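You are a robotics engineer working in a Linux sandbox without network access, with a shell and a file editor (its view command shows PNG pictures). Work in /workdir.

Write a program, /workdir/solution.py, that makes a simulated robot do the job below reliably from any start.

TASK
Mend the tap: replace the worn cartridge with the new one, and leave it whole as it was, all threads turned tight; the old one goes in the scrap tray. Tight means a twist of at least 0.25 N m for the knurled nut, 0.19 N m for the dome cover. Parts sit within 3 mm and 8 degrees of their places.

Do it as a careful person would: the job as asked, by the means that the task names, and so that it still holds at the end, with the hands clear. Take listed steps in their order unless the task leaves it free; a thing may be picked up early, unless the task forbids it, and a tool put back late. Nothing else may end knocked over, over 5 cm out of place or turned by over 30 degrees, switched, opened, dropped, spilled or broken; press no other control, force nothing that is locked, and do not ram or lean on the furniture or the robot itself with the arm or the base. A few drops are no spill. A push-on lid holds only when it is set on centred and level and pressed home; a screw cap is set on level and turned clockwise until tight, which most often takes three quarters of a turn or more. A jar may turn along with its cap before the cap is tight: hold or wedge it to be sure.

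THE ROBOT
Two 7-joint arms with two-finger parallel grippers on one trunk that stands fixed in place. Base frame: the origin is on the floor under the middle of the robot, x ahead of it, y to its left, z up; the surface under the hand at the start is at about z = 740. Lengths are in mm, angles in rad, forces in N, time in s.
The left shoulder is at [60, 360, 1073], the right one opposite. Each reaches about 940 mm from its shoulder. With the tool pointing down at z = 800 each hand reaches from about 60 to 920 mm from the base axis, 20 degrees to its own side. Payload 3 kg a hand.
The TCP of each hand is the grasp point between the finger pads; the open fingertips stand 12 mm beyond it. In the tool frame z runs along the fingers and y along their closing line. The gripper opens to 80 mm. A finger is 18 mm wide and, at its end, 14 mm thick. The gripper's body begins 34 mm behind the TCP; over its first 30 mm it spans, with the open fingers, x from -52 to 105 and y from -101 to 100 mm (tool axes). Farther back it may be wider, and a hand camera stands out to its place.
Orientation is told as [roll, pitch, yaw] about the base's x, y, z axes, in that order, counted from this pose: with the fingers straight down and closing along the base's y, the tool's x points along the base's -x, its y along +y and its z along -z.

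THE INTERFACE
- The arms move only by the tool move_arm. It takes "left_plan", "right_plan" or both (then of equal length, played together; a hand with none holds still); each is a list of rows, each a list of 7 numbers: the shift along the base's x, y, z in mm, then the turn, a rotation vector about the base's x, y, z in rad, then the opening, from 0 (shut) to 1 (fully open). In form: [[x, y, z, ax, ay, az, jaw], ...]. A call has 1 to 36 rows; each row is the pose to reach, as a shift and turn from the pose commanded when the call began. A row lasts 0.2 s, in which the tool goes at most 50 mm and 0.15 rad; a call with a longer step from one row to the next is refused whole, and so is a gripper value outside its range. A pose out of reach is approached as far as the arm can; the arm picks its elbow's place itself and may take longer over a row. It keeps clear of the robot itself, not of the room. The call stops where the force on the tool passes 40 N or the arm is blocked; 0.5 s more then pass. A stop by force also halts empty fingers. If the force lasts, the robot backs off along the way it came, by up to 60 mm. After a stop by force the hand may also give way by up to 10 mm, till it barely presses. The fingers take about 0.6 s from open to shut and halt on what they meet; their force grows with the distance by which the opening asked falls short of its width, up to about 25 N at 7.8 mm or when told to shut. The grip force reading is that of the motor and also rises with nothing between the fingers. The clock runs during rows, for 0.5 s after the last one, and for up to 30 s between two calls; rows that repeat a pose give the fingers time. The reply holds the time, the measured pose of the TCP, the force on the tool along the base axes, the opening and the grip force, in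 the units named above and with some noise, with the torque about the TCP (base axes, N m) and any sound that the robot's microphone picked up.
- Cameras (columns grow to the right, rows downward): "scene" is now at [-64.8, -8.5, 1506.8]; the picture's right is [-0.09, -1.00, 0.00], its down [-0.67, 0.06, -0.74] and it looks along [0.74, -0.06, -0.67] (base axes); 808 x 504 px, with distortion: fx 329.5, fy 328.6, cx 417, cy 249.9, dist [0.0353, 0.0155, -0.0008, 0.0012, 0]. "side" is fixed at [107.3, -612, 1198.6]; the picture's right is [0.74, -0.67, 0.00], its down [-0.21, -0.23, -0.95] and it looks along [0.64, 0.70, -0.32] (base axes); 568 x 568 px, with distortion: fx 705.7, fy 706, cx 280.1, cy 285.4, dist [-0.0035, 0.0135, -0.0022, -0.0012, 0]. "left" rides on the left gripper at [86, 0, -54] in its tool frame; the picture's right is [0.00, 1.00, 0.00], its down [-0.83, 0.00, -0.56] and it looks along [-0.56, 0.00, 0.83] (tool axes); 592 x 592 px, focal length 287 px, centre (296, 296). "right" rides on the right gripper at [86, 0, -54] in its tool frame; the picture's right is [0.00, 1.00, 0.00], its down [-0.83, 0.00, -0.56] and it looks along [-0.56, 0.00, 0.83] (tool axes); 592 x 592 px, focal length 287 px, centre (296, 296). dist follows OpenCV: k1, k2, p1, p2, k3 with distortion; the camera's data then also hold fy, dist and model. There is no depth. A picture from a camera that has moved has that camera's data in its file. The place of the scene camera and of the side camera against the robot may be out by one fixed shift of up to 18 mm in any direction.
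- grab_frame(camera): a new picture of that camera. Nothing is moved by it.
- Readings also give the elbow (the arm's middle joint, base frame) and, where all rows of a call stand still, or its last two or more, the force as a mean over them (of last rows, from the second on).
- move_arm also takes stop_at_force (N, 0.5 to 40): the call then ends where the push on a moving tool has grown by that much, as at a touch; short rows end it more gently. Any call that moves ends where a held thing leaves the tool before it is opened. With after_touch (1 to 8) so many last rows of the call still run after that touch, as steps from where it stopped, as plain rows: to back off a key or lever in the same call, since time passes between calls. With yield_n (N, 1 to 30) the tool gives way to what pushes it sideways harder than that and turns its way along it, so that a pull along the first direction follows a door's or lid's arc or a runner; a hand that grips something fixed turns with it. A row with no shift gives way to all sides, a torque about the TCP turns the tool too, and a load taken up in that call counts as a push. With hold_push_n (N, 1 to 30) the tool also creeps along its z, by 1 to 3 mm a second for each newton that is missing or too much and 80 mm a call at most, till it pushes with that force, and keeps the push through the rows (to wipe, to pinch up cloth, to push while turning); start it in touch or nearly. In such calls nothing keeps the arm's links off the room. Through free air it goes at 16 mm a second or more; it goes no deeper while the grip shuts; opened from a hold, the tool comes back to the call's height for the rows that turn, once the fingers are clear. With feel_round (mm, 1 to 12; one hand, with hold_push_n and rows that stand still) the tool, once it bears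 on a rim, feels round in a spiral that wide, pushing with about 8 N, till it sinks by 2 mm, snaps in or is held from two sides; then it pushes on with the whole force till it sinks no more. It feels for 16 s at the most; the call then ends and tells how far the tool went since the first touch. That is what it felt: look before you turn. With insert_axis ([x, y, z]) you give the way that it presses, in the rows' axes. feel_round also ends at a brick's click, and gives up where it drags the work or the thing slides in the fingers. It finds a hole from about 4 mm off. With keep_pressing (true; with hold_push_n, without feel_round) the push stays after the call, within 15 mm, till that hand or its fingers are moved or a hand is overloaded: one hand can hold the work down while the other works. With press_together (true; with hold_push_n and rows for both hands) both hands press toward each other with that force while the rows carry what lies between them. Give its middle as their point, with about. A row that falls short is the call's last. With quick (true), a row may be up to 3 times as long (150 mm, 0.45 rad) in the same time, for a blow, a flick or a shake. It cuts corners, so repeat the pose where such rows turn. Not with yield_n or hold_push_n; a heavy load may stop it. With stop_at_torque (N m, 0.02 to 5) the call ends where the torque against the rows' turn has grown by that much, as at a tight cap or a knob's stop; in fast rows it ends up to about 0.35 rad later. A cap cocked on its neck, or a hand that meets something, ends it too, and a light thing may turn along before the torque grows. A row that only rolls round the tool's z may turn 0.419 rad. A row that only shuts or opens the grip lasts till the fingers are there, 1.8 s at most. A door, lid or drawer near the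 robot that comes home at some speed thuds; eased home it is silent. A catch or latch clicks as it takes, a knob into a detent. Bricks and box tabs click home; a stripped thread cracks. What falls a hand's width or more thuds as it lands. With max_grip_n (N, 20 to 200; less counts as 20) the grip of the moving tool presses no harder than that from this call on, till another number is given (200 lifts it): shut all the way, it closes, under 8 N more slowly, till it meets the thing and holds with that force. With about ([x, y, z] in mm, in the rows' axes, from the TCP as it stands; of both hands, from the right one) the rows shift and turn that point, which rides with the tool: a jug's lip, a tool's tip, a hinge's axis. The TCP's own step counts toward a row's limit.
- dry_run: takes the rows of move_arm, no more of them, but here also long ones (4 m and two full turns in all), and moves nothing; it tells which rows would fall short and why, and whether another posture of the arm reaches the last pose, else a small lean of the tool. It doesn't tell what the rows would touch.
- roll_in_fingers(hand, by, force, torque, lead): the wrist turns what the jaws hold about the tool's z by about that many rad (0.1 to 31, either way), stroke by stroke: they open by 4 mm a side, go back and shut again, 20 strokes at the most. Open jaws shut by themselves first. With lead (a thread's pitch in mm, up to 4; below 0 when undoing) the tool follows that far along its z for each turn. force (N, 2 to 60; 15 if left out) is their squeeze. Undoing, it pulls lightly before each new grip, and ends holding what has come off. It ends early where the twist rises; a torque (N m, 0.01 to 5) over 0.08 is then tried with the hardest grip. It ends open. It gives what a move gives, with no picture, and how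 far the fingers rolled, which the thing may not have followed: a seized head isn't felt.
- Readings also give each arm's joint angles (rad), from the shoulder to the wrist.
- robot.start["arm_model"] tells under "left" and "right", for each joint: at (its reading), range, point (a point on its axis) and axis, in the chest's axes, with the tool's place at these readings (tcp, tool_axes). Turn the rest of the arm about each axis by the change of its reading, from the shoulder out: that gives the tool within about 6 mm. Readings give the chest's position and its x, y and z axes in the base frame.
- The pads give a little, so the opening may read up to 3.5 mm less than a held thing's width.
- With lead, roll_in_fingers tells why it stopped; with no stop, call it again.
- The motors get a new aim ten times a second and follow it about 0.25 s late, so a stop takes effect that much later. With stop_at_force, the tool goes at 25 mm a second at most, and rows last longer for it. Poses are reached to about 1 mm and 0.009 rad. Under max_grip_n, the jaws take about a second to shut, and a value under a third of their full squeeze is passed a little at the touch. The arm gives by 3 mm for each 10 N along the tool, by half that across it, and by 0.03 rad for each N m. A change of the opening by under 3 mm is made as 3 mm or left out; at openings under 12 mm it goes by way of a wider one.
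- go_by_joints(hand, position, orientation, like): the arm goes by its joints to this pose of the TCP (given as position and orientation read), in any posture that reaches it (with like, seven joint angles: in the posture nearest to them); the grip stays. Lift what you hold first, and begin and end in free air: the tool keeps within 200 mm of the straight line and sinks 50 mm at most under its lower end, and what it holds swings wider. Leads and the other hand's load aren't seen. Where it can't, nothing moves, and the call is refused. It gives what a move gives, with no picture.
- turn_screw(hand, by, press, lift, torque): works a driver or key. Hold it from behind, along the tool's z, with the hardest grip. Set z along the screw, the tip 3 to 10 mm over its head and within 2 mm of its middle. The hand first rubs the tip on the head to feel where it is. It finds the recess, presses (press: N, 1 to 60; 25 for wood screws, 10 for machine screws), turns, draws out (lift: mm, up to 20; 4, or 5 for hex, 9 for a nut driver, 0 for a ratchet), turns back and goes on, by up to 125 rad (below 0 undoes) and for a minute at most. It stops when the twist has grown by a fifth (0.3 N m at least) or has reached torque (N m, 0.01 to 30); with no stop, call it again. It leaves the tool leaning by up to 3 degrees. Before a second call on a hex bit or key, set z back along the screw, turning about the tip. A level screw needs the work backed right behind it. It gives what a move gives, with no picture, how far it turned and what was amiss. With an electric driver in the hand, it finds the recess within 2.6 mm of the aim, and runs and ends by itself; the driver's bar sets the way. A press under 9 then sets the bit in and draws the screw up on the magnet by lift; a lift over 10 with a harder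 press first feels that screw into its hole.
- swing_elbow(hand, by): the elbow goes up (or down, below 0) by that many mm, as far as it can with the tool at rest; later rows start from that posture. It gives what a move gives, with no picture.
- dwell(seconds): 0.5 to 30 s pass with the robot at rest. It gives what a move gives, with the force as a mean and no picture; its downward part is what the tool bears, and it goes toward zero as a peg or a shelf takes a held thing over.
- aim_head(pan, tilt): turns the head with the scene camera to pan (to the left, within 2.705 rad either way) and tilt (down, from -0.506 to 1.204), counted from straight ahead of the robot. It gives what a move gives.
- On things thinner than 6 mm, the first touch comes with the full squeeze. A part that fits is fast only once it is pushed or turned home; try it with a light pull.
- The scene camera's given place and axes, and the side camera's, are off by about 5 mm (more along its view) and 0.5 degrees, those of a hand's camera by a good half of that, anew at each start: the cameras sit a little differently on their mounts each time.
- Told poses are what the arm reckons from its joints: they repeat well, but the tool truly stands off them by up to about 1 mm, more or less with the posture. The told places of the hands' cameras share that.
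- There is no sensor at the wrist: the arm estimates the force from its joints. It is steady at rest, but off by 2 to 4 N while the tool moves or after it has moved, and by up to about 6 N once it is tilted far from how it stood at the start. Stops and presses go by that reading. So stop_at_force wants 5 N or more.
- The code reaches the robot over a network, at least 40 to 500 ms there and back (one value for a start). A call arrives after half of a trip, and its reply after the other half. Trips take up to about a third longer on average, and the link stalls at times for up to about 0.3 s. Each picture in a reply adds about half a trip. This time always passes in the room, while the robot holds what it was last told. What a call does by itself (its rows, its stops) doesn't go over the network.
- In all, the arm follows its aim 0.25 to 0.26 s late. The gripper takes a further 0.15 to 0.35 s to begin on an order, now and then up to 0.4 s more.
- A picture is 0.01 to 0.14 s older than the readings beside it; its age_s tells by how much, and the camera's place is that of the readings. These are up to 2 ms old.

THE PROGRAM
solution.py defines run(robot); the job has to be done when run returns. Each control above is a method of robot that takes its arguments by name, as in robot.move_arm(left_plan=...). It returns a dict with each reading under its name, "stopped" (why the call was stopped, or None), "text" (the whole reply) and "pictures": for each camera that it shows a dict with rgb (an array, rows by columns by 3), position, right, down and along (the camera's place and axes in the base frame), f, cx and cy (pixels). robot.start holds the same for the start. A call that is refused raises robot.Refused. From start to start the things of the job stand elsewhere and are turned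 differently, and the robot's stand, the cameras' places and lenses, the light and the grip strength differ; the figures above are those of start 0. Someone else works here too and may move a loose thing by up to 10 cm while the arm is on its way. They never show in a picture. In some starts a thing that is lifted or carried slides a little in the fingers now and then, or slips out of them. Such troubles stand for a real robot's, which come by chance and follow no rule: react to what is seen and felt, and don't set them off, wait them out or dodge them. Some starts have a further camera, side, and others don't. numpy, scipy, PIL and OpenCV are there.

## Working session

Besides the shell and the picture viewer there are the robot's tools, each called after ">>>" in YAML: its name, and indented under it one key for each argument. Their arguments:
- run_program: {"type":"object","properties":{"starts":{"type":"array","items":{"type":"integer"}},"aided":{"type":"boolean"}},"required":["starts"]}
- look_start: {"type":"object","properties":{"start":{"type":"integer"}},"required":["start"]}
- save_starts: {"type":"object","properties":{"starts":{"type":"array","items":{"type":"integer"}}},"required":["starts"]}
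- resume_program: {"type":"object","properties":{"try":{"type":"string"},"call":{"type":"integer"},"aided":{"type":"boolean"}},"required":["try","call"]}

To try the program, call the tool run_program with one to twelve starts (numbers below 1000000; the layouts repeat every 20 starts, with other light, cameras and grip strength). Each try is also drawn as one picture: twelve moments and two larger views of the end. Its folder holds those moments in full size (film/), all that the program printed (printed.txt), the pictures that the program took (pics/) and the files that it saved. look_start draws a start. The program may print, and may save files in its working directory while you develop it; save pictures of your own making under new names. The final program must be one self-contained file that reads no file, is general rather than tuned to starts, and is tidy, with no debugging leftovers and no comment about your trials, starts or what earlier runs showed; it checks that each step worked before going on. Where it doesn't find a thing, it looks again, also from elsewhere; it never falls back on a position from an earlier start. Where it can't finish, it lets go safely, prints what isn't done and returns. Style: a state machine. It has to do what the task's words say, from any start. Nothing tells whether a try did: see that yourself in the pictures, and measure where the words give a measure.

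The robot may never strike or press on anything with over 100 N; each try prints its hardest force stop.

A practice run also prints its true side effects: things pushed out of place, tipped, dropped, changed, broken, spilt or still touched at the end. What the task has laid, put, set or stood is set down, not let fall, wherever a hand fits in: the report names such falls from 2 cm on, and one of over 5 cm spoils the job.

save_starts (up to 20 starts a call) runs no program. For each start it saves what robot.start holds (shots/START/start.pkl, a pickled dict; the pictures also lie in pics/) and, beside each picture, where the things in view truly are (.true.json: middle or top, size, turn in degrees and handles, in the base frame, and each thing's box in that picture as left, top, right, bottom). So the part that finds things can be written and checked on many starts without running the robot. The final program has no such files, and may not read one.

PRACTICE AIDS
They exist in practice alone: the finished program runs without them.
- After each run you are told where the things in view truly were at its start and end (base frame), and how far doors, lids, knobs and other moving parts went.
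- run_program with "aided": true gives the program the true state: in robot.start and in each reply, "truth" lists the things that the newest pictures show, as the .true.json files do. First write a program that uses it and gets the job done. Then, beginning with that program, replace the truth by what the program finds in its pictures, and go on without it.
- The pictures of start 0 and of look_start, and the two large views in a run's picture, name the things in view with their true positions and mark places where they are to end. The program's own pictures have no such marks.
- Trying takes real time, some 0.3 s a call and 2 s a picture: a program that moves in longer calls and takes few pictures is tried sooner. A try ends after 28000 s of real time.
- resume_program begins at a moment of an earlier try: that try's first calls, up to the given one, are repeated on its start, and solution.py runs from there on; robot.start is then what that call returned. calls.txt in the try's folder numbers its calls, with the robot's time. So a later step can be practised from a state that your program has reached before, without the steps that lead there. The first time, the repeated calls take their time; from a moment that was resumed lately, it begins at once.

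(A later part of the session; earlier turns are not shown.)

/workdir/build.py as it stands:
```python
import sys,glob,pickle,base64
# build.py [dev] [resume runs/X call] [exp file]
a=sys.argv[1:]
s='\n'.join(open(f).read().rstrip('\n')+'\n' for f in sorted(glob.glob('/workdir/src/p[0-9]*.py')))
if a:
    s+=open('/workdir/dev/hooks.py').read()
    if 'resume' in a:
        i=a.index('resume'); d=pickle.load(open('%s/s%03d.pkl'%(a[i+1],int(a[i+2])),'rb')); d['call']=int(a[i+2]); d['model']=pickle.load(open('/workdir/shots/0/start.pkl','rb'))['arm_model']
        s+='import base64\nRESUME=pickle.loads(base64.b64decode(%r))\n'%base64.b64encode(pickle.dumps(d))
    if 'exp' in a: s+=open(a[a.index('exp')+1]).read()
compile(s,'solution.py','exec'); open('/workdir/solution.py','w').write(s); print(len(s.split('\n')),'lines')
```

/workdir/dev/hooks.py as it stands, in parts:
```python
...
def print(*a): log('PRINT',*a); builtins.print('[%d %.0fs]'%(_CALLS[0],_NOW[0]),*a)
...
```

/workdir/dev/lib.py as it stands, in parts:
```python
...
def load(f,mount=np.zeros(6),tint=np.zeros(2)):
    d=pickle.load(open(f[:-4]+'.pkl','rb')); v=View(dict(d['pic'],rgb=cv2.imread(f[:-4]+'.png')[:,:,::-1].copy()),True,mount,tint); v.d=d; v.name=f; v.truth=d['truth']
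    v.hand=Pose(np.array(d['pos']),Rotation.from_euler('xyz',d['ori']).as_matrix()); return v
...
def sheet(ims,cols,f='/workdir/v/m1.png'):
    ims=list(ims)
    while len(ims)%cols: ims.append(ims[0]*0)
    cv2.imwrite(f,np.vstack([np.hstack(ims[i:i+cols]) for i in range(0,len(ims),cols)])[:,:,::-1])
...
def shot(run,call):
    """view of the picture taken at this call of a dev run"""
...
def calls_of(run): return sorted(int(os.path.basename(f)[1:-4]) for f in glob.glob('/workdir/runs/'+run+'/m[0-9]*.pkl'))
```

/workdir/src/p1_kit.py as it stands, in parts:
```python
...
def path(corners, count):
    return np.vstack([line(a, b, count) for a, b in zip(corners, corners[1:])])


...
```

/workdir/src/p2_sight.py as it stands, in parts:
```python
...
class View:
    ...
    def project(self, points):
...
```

```bash
cd /workdir && grep -vE "^ +[0-9]+ +[0-9.]+    (move|picture|dry)" runs/019_start5/log.txt | sed -n '12,36p' | cut -c1-250
```

```text
  51   82.7 SPOT [548.9 294.5 752.5]
  56   88.7 TAP [689.7  95.  752.5] yaw -179.7 tilt 0.0 ERR [-0.3 -0.   0.5] 0.3 truetilt 0 [0.7, 0.82]
  77  118.6 HELD lever False [-0.3  0.1 -0.9] tilt 19.3 | [689.2  95.1 906.9] yaw -179.0 tilt 1.0 ERR [-1.1  0.1 -0.1] 1.0 truetilt 0
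  77  118.6 STATE PUT_DOWN lever left
  78  118.6 STANCE (array([548.9, 294.4, 768.6]), np.float64(-0.4), np.float64(-0.34))
  80  123.3 PRINT PUT_DOWN: a part has slipped out of the left hand
  80  123.3 STATE RECOVER lever left
  82  125.5 STATE CHOOSE lever left
  82  125.5 STATE CHECK_PLACE lever left
  88  131.4 ASKEW 0.40 lever [690.3  95.5 890.7] axis [-0.74, 0.06, 0.67] tilt 48 mid [677.7  96.5 902. ] | truth {'centre': [535.0, 295.0, 765.0], 'tilt': 176, 'foot_top_z': [744.0, 786.0]}
 103  171.8 ASKEW 0.44 lever [594.4 131.4 771.4] axis [-1.0, 0.05, 0.01] tilt 90 mid [577.4 132.3 771.5] | truth {'centre': [535.0, 295.0, 765.0], 'tilt': 176, 'foot_top_z': [744.0, 786.0]}
 115  204.7 ASKEW 0.80 lever [526.  256.2 779.9] axis [0.07, 0.02, -1.0] tilt 176 mid [527.1 256.5 762.9] | truth {'centre': [535.0, 295.0, 765.0], 'tilt': 176, 'foot_top_z': [744.0, 786.0]}
 115  204.7 LOCATE lever [526.  256.2 779.9] yaw 78.4 tilt 176.1 ERR [-17.2 -77.2  35.9] -179.6 truetilt 176
 115  204.7 STATE PICK_UP lever left
 118  216.3 SPOT [548.8 294.3 752.5]
 119  216.3 STANCE (array([527.8, 258. , 766.4]), np.float64(1.05), np.float64(0.85))
 127  228.9 PRINT PICK_UP: something is in the way of the fingers at the lever
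 127  228.9 STATE RECOVER lever left
 128  231.1 STATE CHOOSE lever left
 128  231.1 STATE CHECK_PLACE lever left
 142  254.1 ASKEW 0.84 lever [526.1 256.1 779.8] axis [-0.03, 0.04, -1.0] tilt 177 mid [525.6 256.7 762.8] | truth {'centre': [534.0, 295.0, 765.0], 'tilt': 176, 'foot_top_z': [744.0, 786.0]}
 142  254.1 LOCATE lever [526.1 256.1 779.8] yaw 76.6 tilt 177.5 ERR [-16.1 -77.4  35.8] 178.6 truetilt 176
 142  254.1 STATE PICK_UP lever left
 145  265.0 SPOT [548.8 294.3 752.5]
 146  265.0 STANCE (array([526.6, 258.1, 766.3]), np.float64(1.02), np.float64(0.85))
```

```bash
cd /workdir && awk '$1>=124 && $1<=155' runs/019_start12/log.txt | grep move | cut -c1-235; echo; awk '$1>=119 && $1<=127' runs/019_start5/log.txt | cut -c1-235
```

```text
 124  194.9    move l 2 [0. 0. 0.] 0.00 {'max_grip_n': 200} -> [640.4, 194.5, 874.4] [-0.002, 0.0, -2.267] F [0.8, 0.9, -0.4] Mz -0.1 op 54.3 32.3 
 125  195.6    move l 1 [0. 0. 3.] 0.00  -> [640.4, 194.5, 874.4] [-0.002, 0.0, -2.267] F [1.8, -0.1, -8.5] Mz -0.1 op 54.3 32.0 
 126  197.4    move l 6 [0.  0.  0.6] 2.40 {'stop_at_torque': 0.5} -> [640.0, 194.1, 878.6] [-0.002, 0.002, 0.136] F [-1.7, 1.3, -0.3] Mz -0.08 op 54.3 32.0 
 127  198.6    move l 3 [0. 0. 6.] 0.00 {'stop_at_force': 8} -> [639.9, 194.1, 884.3] [-0.002, 0.002, 0.133] F [0.0, -0.3, -1.8] Mz -0.07 op 54.3 32.2 
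 128  200.0    move l 8 [ 0.   0.  39.3] 0.00 {'stop_at_force': 11} -> [640.2, 194.5, 905.6] [-0.002, -0.001, 0.129] F [1.6, -0.3, -1.2] Mz -0.16 op 9.1 28.2 ['stopped in row 5 (left hand): the held thing left the tool; the commanded p
 129  200.9    move l 2 [0. 0. 0.] -0.00  -> [640.2, 194.5, 905.6] [-0.002, 0.0, 0.127] F [0.4, 0.5, -1.2] Mz 0.02 op 23.2 0.0 
 130  201.9    move l 2 [ 0.  0. 47.] 0.00  -> [639.9, 194.7, 951.9] [-0.002, 0.0, 0.127] F [0.3, 0.8, -0.3] Mz -0.04 op 23.2 0.2 
 132  206.6    move l 20 [-10.9 -16.6   0. ] -2.29  -> [629.0, 177.5, 952.7] [0.0, 0.003, -2.164] F [0.1, 1.2, -0.8] Mz -0.13 op 23.2 0.1 
 135  211.4    move l 19 [31.1 17.3  0. ] 2.20  -> [659.9, 194.4, 953.0] [0.0, 0.003, 0.04] F [-1.6, -0.7, -0.5] Mz -0.02 op 23.2 0.0 
 138  235.3    move l 6 [-40.3 179.9  20. ] 0.00  -> [619.7, 374.6, 972.3] [0.002, 0.003, 0.039] F [0.5, 0.6, 0.7] Mz 0.14 op 23.2 0.1 
 141  240.2    move l 20 [ -24.4 -234.6  -20. ] -2.30  -> [596.4, 139.5, 952.9] [0.0, 0.004, -2.267] F [-0.2, 1.7, 0.2] Mz 0.04 op 23.2 0.1 
 143  241.9    move l 2 [44.8 53.5  0. ] 0.00  -> [641.1, 194.0, 952.2] [0.0, 0.0, -2.262] F [0.2, -0.5, 0.9] Mz -0.05 op 71.1 0.1 
 144  243.7    move l 2 [  0.   0. -32.] 0.00  -> [640.2, 193.7, 920.7] [0.0, 0.0, -2.264] F [-0.7, 0.8, 1.0] Mz 0.12 op 71.1 0.0 
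 145  246.8    move l 13 [  0.   0. -49.] 0.00 {'stop_at_force': 10} -> [640.3, 194.5, 871.2] [0.0, 0.0, -2.264] F [-0.2, 0.0, 1.2] Mz 0.05 op 71.1 0.1 
 146  248.7    move l 2 [0. 0. 0.] 0.00 {'max_grip_n': 200} -> [640.2, 194.6, 871.3] [0.0, 0.0, -2.264] F [-0.1, -0.1, 1.2] Mz 0.06 op 54.7 31.7 
 147  251.7    move l 12 [0.  0.  0.6] 2.40  -> [640.2, 194.9, 872.2] [-0.002, 0.0, 0.115] F [-2.1, 2.5, 1.5] Mz -0.69 op 54.7 31.8 
 148  252.5    move l 1 [0. 0. 0.] 0.00  -> [640.2, 194.9, 872.2] [-0.002, 0.0, 0.117] F [-1.2, 3.4, 0.7] Mz -0.66 op 54.7 31.8 
 149  253.9    move l 2 [0. 0. 0.] 0.00  -> [640.2, 194.7, 872.0] [-0.002, 0.0, 0.138] F [-0.4, 0.1, 0.1] Mz 0.01 op 66.9 0.1 
 150  255.7    move l 6 [0. 0. 0.] -2.40  -> [640.2, 193.8, 871.9] [0.004, 0.0, -2.269] F [-0.2, -0.2, 0.3] Mz 0.0 op 66.9 0.1 
 151  257.6    move l 2 [0. 0. 0.] 0.00 {'max_grip_n': 200} -> [640.5, 194.8, 871.7] [0.0, 0.003, -2.264] F [-1.0, 3.4, 0.3] Mz -0.05 op 54.7 31.7 
 152  258.3    move l 1 [0. 0. 3.] 0.00  -> [640.6, 194.2, 874.8] [0.0, 0.003, -2.264] F [-1.6, 3.4, -2.3] Mz -0.08 op 54.7 31.9 
 153  260.2    move l 6 [0.  0.  0.6] 2.40 {'stop_at_torque': 0.5} -> [640.6, 194.4, 875.7] [-0.005, 0.0, 0.143] F [0.3, 1.5, 0.1] Mz -0.13 op 54.7 31.8 
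 154  261.4    move l 3 [0. 0. 6.] 0.00 {'stop_at_force': 8} -> [640.5, 194.1, 881.7] [-0.003, 0.0, 0.138] F [0.4, 2.3, -0.7] Mz -0.05 op 54.7 32.2 
 155  263.8    move l 9 [ 0.   0.  41.9] 0.00 {'stop_at_force': 11} -> [640.9, 194.5, 924.0] [-0.003, 0.0, 0.138] F [0.6, 0.3, -1.3] Mz 0.0 op 54.7 32.0 

 119  216.3 STANCE (array([527.8, 258. , 766.4]), np.float64(1.05), np.float64(0.85))
 120  219.2    move l 8 [-40.9 -38.2 -20. ] 0.96  -> [527.9, 258.1, 952.3] [-0.005, 0.002, 1.051] F [-0.8, -0.2, 0.3] Mz -0.08 op 63.8 0.0 
 121  221.5    move l 8 [0. 0. 0.] 0.00  -> [527.6, 258.2, 952.9] [-0.002, 0.848, 1.053] F [-0.8, -0.2, 1.0] Mz 0.21 op 63.8 0.1 
 122  223.5    move l 7 [   0.     0.  -150.1] 0.00  -> [527.6, 258.0, 802.7] [-0.002, 0.848, 1.051] F [-1.8, -1.5, 1.4] Mz 0.08 op 63.8 0.1 
 123  223.5    picture left
 124  224.5    move l 1 [-0.5  0.   0. ] 0.00  -> [527.5, 258.0, 802.7] [-0.002, 0.846, 1.052] F [-2.3, -1.7, 0.7] Mz 0.13 op 63.8 0.1 
 125  227.1    move l 9 [  0.    0.  -35.9] 0.00 {'stop_at_force': 10} -> [528.2, 258.3, 771.0] [-0.002, 0.841, 1.053] F [0.3, -1.8, 4.2] Mz -0.01 op 63.8 0.0 ['stopped in row 9 (left hand): the force on the tool changed by as much as 
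 126  228.1    move l 2 [ 0.   0.  -2.5] -0.00  -> [528.1, 258.3, 770.7] [0.007, 0.839, 1.056] F [-0.5, -2.6, 9.3] Mz 0.0 op 63.8 0.2 
 127  228.9    move l 1 [0.  0.  2.5] 0.00  -> [527.4, 258.5, 771.4] [0.005, 0.847, 1.054] F [0.4, -1.7, 4.4] Mz -0.02 op 63.8 0.0 
 127  228.9 PRINT PICK_UP: something is in the way of the fingers at the lever
 127  228.9 STATE RECOVER lever left
```

```bash
cd /workdir && cat > /tmp/t.py <<'E'
exec(open('/workdir/dev/lib.py').read())
r='019_start5'; cs=[c for c in calls_of(r) if 108<c<128]; print(cs)
ims=[]
for c in cs[:4]:
    v=shot(r,c); u=v.project(np.array([527,270,765.])).astype(int); im=cv2.copyMakeBorder(v.rgb,150,150,150,150,0)[u[1]+30:u[1]+270,u[0]+30:u[0]+270]
    ims.append(cv2.resize(im,None,fx=2,fy=2,interpolation=cv2.INTER_CUBIC))
sheet(ims,2)
E
python /tmp/t.py
```

```text
[109, 112, 115, 118, 123]
```

View /workdir/v/m1.png

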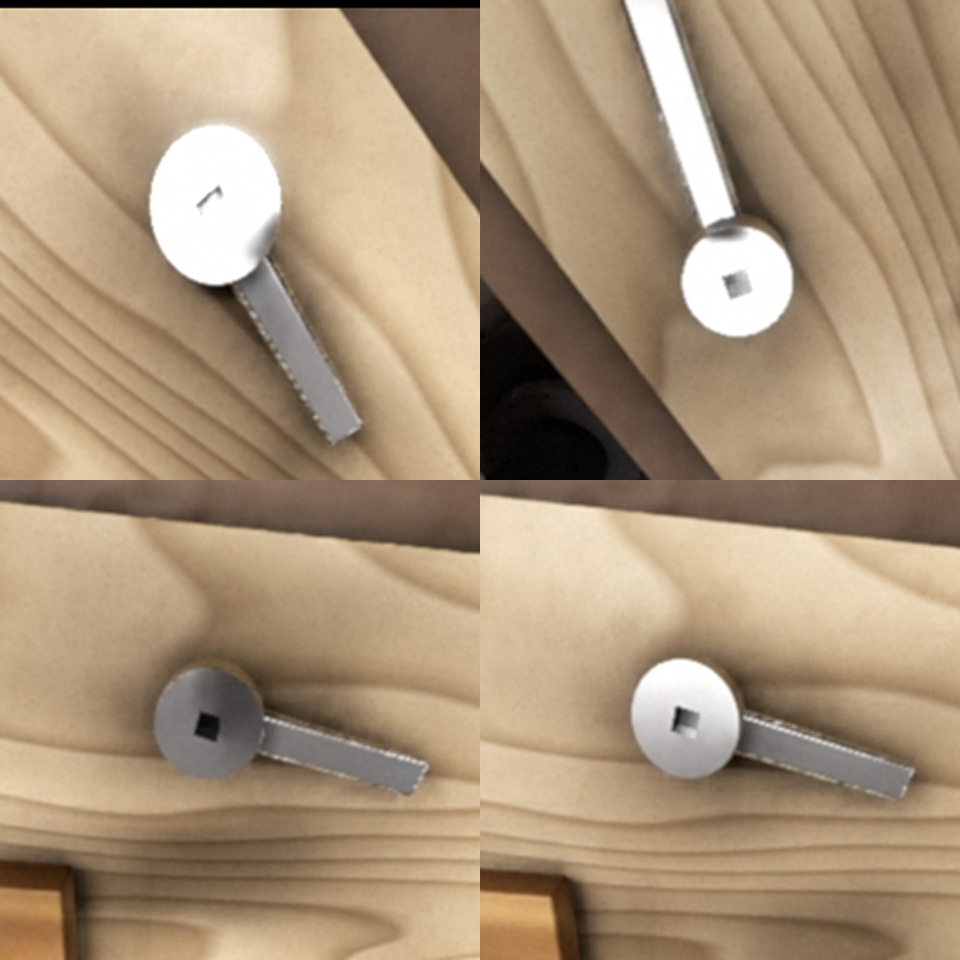

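```bash
cd /workdir && cat > /tmp/t.py <<'E'
import pickle,glob,os
for r in ['019_start13','019_start19','019_start9','019_start1','019_start10']:
    print(r); last=None
    for f in sorted(glob.glob('/workdir/runs/%s/m[0-9]*.pkl'%r)):
        m=pickle.load(open(f,'rb')); T={t['name']:t for t in m['truth'] or []}
        n=T.get('new cartridge')
        if not n or n['centre'][2]<850: continue
        g=lambda k:(T[k]['yaw'],T[k]['foot_top_z'][0],T[k]['tilt']) if k in T and T[k]['centre'][2]>850 else None
        s=(g('new cartridge'),g('old mixer tap') or T.get('old mixer tap',{}).get('yaw'),g('knurled nut'),g('dome cover'),g('mixer lever'))
        if s[:2]!=last or f==sorted(glob.glob('/workdir/runs/%s/m[0-9]*.pkl'%r))[-1]: print('  ',os.path.basename(f),m['part'],s)
        last=s[:2]
E
python /tmp/t.py; grep -E "TWIST|SINK|STATE (SEAT|FASTEN)|snap" runs/019_start13/log.txt | cut -c1-200 | awk '{printf "%s | ", $0} END {print ""}' | sed 's/  */ /g' | cut -c1-1800
```

```text
019_start13
   m268.pkl new cartridge ((-85.0, 919.0, 0), -90.0, None, None, None)
   m271.pkl new cartridge ((-85.0, 877.0, 0), -90.0, None, None, None)
   m278.pkl new cartridge ((-83.0, 830.0, 0), -90.0, None, None, None)
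   m428.pkl dome cover ((-83.0, 830.0, 0), -89.0, (65.0, 858.0, 0), (-15.0, 856.0, 0), None)
   m466.pkl lever ((-83.0, 830.0, 0), -89.0, None, (-15.0, 856.0, 0), (-88.0, 886.0, 0))
019_start19
   m288.pkl new cartridge ((-87.0, 917.0, 0), -90.0, None, None, None)
   m291.pkl new cartridge ((-85.0, 875.0, 0), -90.0, None, None, None)
   m302.pkl new cartridge ((-86.0, 830.0, 0), -90.0, None, None, None)
   m487.pkl lever ((-86.0, 830.0, 0), -90.0, None, (22.0, 856.0, 0), (-89.0, 885.0, 0))
019_start9
   m283.pkl new cartridge ((13.0, 917.0, 1), -90.0, None, None, None)
   m286.pkl new cartridge ((-89.0, 876.0, 1), -90.0, None, None, None)
   m294.pkl new cartridge ((-87.0, 830.0, 0), -90.0, None, None, None)
   m473.pkl lever ((-87.0, 830.0, 0), -90.0, (-75.0, 858.0, 0), (24.0, 856.0, 0), (-88.0, 885.0, 0))
019_start1
   m274.pkl new cartridge ((-125.0, 919.0, 0), -90.0, None, None, None)
   m277.pkl new cartridge ((-91.0, 878.0, 0), -90.0, None, None, None)
   m287.pkl new cartridge ((-91.0, 830.0, 0), -90.0, None, None, None)
   m423.pkl dome cover ((-92.0, 830.0, 0), -91.0, (-78.0, 858.0, 0), (20.0, 856.0, 0), None)
   m462.pkl lever ((-92.0, 830.0, 0), -91.0, None, (20.0, 856.0, 0), (-90.0, 885.0, 0))
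019_start10
   m265.pkl new cartridge ((-91.0, 917.0, 0), -90.0, None, None, None)
   m268.pkl new cartridge ((-91.0, 876.0, 0), -90.0, None, None, None)
   m276.pkl new cartridge ((-91.0, 830.0, 0), -90.0, None, None, None)
   m453.pkl lever ((-91.0, 830.0, 0), -90.0, None, (12.0, 856.0, 0), (-87.0, 885.0, 0))
 264 380.1 STATE SEAT new cartridge left | 273 397.2 SINK True foot [-0.3 -0.4 -1.3] | 273 397.2 STATE FASTEN new cartridge left | 290 413.6 STATE SEAT knurled nut left | 301 431.0 SINK True foot [-0.3 -0.5 -0.4] | 301 431.0 STATE FASTEN knurled nut left | 304 436.3 TWIST 0.04 | 309 445.7 TWIST 0.03 | 314 453.1 TWIST 0.04 | 322 462.0 TWIST 0.03 | 327 469.5 TWIST -0.01 | 332 478.0 TWIST 0.05 | 337 485.8 TWIST -0.08 | 342 494.5 TWIST -0.03 | 347 502.3 TWIST 0.09 | 352 509.9 TWIST -0.06 | 360 518.0 TWIST 0.15 | 365 524.3 TWIST 0.56 | 381 540.8 STATE SEAT dome cover left | 390 555.3 SINK True foot [ 0.3 -0.4 0. ] | 390 555.3 STATE FASTEN dome cover left | 393 561.4 TWIST 0.01 | 398 569.5 TWIST -0.10 | 403 578.6 TWIST 0.01 | 408 588.0 TWIST 0.01 | 413 596.9 TWIST -0.01 | 418 603.3 TWIST 0.05 | 424 609.9 TWIST 0.35 | 440 625.1 STATE SEAT lever left | 449 639.1 SINK True foot [-0.6 0.3 -0.7] | 449 639.1 STATE FASTEN lever left | 461 653.8 move l 3 [ 0. 0. -2.] 0.00 -> [643.5, 47.0, 924.1] [0.006, 0.003, -2.501] F [-7.9, 4.6, 24.5] Mz 0.2 op 0.0 24.2 ['heard: snap'] | 
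```

```bash
cd /workdir && wc -l src/*.py dev/*.py build.py && cat src/p0_head.py src/p1_kit.py
```

```text
   105 src/p0_head.py
   170 src/p1_kit.py
   348 src/p2_sight.py
   174 src/p3_arm.py
   868 src/p4_job.py
   153 dev/a1.py
    59 dev/base.py
    17 dev/e1.py
    18 dev/e10.py
    13 dev/e11.py
    14 dev/e12.py
    22 dev/e2.py
    18 dev/e3.py
    27 dev/e4.py
    30 dev/e5.py
    23 dev/e6.py
    14 dev/e7.py
    17 dev/e8.py
    21 dev/e9.py
    71 dev/geo.py
    94 dev/hooks.py
    37 dev/lib.py
    16 dev/mont.py
    27 dev/x1.py
    11 build.py
  2367 total
"""Replace the worn cartridge of a mixer tap and put the tap together again.

The program is a state machine (class Job).  Things are found by laying edge
and colour models of the kit's parts over the pictures.  Lengths are in mm,
angles in rad, forces in N.  A part's own frame has its origin in the middle of
its foot and its x axis along its lug, handle or spout.
"""
from collections import Counter
from contextlib import contextmanager
from dataclasses import dataclass, field
from enum import Enum, auto

import cv2
import numpy as np
from scipy.spatial.transform import Rotation

UP = np.array([0.0, 0.0, 1.0])
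TABLE_HEIGHT = 740.0
BOARD_THICKNESS = 12.0


class Trouble(Exception):
    """A step did not work; the state machine decides how to go on."""


class Slip(Trouble):
    """What the fingers held has left them."""


# ------------------------------------------------------------------ geometry

def turned(yaw):
    return Rotation.from_rotvec([0.0, 0.0, yaw]).as_matrix()


def pitched(angle):
    return Rotation.from_rotvec([0.0, angle, 0.0]).as_matrix()


def heading(yaw):
    return np.array([np.cos(yaw), np.sin(yaw), 0.0])


def wrapped(angle):
    return (angle + np.pi) % (2 * np.pi) - np.pi


def at_height(point, z):
    return np.array([point[0], point[1], z], float)


def apart(a, b):
    """Horizontal distance between two points."""
    return float(np.hypot(a[0] - b[0], a[1] - b[1]))


def unit(vector):
    return vector / np.linalg.norm(vector)


def span(half, step):
    count = int(round(half / step))
    return np.arange(-count, count + 1) * step


def lattice(xs, ys, zs=(0.0,)):
    return np.stack(np.meshgrid(xs, ys, zs), -1).reshape(-1, 3).astype(float)


@dataclass(eq=False)
class Pose:
    position: np.ndarray
    axes: np.ndarray

    @property
    def yaw(self):
        return float(np.arctan2(self.axes[1, 0], self.axes[0, 0]))

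    @property
    def tilt(self):
        return float(np.arccos(np.clip(self.axes[2, 2], -1, 1)))

    def outward(self, points):
        """From this frame into the base frame."""
        return np.asarray(points, float) @ self.axes.T + self.position

    def inward(self, points):
        """From the base frame into this frame."""
        return (np.asarray(points, float) - self.position) @ self.axes

    def along(self, distance):
        """Shifted along its own z."""
        return Pose(self.outward(distance * UP), self.axes)

    def times(self, other):
        return Pose(self.outward(other.position), self.axes @ other.axes)

    def seen_from(self, frame):
        return Pose(frame.inward(self.position), frame.axes.T @ self.axes)

    def nudged(self, change):
        """Shifted by change[:3] and turned by change[3:], in the base's axes."""
        return Pose(self.position + change[:3],
                    Rotation.from_rotvec(change[3:6]).as_matrix() @ self.axes)


# ------------------------------------------------------------------- the kit

def ring(radius, z, count=40, centre=(0.0, 0.0)):
    """Edge points of a level circle: rows of a point and its tangent."""
    a = (np.arange(count) + 0.5) * 2 * np.pi / count
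    return np.c_[centre[0] + radius * np.cos(a), centre[1] + radius * np.sin(a),
                 np.full(count, z), -np.sin(a), np.cos(a), np.zeros(count)]


def line(start, end, count):
    start, way = np.array(start, float), np.subtract(end, start)
    share = (np.arange(count)[:, None] + 0.5) / count
    return np.c_[start + share * way, np.tile(unit(way), (count, 1))]


def path(corners, count):
    return np.vstack([line(a, b, count) for a, b in zip(corners, corners[1:])])


def rectangle(x0, x1, half_y, z, count):
    return path([(x0, -half_y, z), (x1, -half_y, z), (x1, half_y, z),
                 (x0, half_y, z), (x0, -half_y, z)], count)


@dataclass(eq=False)
class Shape:
    """What a camera sees of a thing, in the thing's own frame."""
    edges: np.ndarray
    solids: list = field(default_factory=list)   # tubes: inner and outer radius, foot, top
    skins: list = field(default_factory=list)    # pairs of a material and points on it
    outlined: bool = False                       # the tubes' outlines count as edges too

    def raised(self, z):
        return Shape(self.edges + [0, 0, z, 0, 0, 0],
                     [(a, b, foot + z, top + z) for a, b, foot, top in self.solids],
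                     [(material, points[:, :3] + z * UP) for material, points in self.skins],
                     self.outlined)

    def __add__(self, other):
        return Shape(np.vstack([self.edges, other.edges]), self.solids + other.solids,
                     self.skins + other.skins, self.outlined)

    @property
    def cloud(self):
        """Points all over the thing's outside."""
        rings = [ring(outer, z, 20) for _, outer, foot, top in self.solids
                 for z in np.linspace(foot, top, int((top - foot) / 8) + 2)]
        return np.vstack(rings + [self.edges])[:, :3]

    def visible(self, points, eye):
        rays = eye - points[:, :3]
        rays /= np.linalg.norm(rays, axis=1, keepdims=True)
        probes = points[:, None, :3] + rays[:, None] * np.arange(1.5, 150, 1.5)[:, None]
        radius, z = np.hypot(probes[..., 0], probes[..., 1]), probes[..., 2]
        free = np.ones(len(points), bool)
        for inner, outer, foot, top in self.solids:
            free &= ~((radius > inner) & (radius < outer - 0.4)
                      & (z > foot + 0.4) & (z < top - 0.4)).any(1)
        return free

    def outlines(self, eye):
        """Where the tubes' sides turn away from this point."""
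        away, lines = np.hypot(eye[0], eye[1]), []
        for _, outer, foot, top in self.solids:
            count = int((top - foot) * away / np.linalg.norm(eye) / 2)
            for side in (-1, 1) if count and away > outer else ():
                rim = outer * heading(np.arctan2(eye[1], eye[0]) + side * np.arccos(outer / away))
                lines.append(line(rim + foot * UP, rim + top * UP, count))
        return lines

    def seen_from(self, eye):
        """The shape without what it hides of itself from this point."""
        edges = np.vstack([self.edges] + (self.outlines(eye) if self.outlined else []))
        skins = [(material, points[self.visible(points, eye)]) for material, points in self.skins]
        return Shape(edges[self.visible(edges, eye)], self.solids, [skin for skin in skins if len(skin[1])])


@dataclass(eq=False)
class Part:
    name: str
    shape: Shape            # what of it is round
    width: float            # between the fingers
    waist: float            # the middle of the band that they take, above its foot
    grip: float             # the TCP above its foot
    radius: float
    height: float
    seat: float             # its foot above the tap's foot when it is home
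    key: Shape = None       # what tells which way it points
    turns: int = 0          # length of its thread
    tight: float = 0.0      # twist that the task asks for, N m

    @property
    def whole(self):
        return self.shape + self.key if self.key else self.shape

    @property
    def middle(self):
        return float(self.shape.edges[:, 2].mean())

    @property
    def all_round(self):
        """Its round shape as it is seen from any side."""
        return Shape(self.shape.edges, self.shape.solids, self.shape.skins, outlined=True)


def cartridge(name, material):
    lug = path([(17.4, -3.4, 37), (20.3, -3.4, 37), (20.3, 3.4, 37), (17.4, 3.4, 37)], 3)
    stem = rectangle(-4.45, 4.45, 4.45, 71.5, 4)
    solids = [(-1, 17.4, 0, 38), (-1, 12.3, 37, 52), (-1, 5, 51, 71)]
    body = Shape(np.vstack([ring(17.4, 38), ring(12.3, 52, 28), ring(17.3, 0)]), solids,
                 [(material, np.vstack([ring(15, 38, 10), ring(9, 52, 8), ring(17.4, 19, 8)]))])
    key = Shape(np.vstack([lug, lug, stem]), solids,
                [(material, line((19, -3, 37), (19, 3, 37), 3))])
    return Part(name, body, width=24.5, waist=45, grip=52, radius=20, height=72, seat=78, key=key)


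HANDLE_LENGTH = 100.0
LEVER = Part(
    'lever',
    Shape(np.vstack([ring(20, 23, 48), ring(21.8, 0)]),
          [(-1, 20, 0, 23), (-1, 21.8, 0, 8), (-1, 10, 22, 25)]),
    width=44, waist=10, grip=15, radius=22, height=34, seat=133,
    key=Shape(np.vstack([ring(1.8, 26.6, 8, (8, 4)), ring(1.8, 26.6, 8, (8, -4)),
                         line((25, 8.4, 22.8), (99, 8.1, 34.4), 12),
                         line((25, -8.4, 22.8), (99, -8.1, 34.4), 12),
                         line((99, -8, 34.4), (99, 8, 34.4), 4)])))
DOME = Part(
    'dome cover',
    Shape(np.vstack([ring(26, 21.3), ring(14.25, 25.1), ring(27.5, 0)]),
          [(14.7, 27.5, 0, 19), (14.7, 20, 18, 24.5)]),
    width=55, waist=10, grip=15, radius=28, height=25, seat=104, turns=2, tight=0.19)
NUT = Part(
    'knurled nut',
    Shape(np.vstack([ring(23.75, 14.2), ring(12.9, 14.2), ring(24.2, 0)]),
          [(13.3, 24.2, 0, 14)]),
    width=48.5, waist=7, grip=13.5, radius=25, height=14, seat=106, turns=3, tight=0.25)
WORN = cartridge('worn cartridge', 'beige')
NEW = cartridge('new cartridge', 'blue')
PITCH = 1.5

BLOCK_HEIGHT = 32.0
BLOCK = Shape(rectangle(-55, 84.7, 99.8, BLOCK_HEIGHT, 20), [(-1, 27.3, 30, 104)],
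              [('oak', lattice((-35, 15, 65), (-80, -55, 55, 80), (BLOCK_HEIGHT,)))])
BODY = Shape(np.vstack([ring(27.1, 104), ring(20.9, 115), ring(18.7, 115.5)]),
             [(18.9, 20.9, 103, 115)])
COLLAR_HEIGHT = 116.0
TRAY_FLOOR = 4.0
TRAY_HEIGHT = 28.0
TRAY = Shape(rectangle(-64, 64, 54, TRAY_HEIGHT, 12),
             skins=[('red', lattice((-45, 0, 45), (-35, 0, 35), (15,)))])

# In the tap's frame: the block's top, the spout, and the room that is left free behind the board.
SURROUNDINGS = np.vstack(
    [lattice(np.linspace(-55, 85, 15), span(100, 10), (BLOCK_HEIGHT,)),
     lattice(np.arange(30, 190, 10), (-13, 0, 13), (60, 80, 100))]
    + [lattice((-behind,), span(600, 15), (height,))
       for behind, height in ((110, 25), (110, 50), (118, 80), (125, 110), (135, 140),
                              (145, 170), (165, 220), (182, 270))])


def tap_shape(stack):
    """The tap on its block with these parts in their places."""
    shape = BLOCK + BODY
    for part in stack:
        seated = part.whole.raised(part.seat)
        if part.turns:
            seated.solids = [(-1, *solid[1:]) for solid in seated.solids]
        shape = shape + Shape(seated.edges, seated.solids)
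    return shape
```

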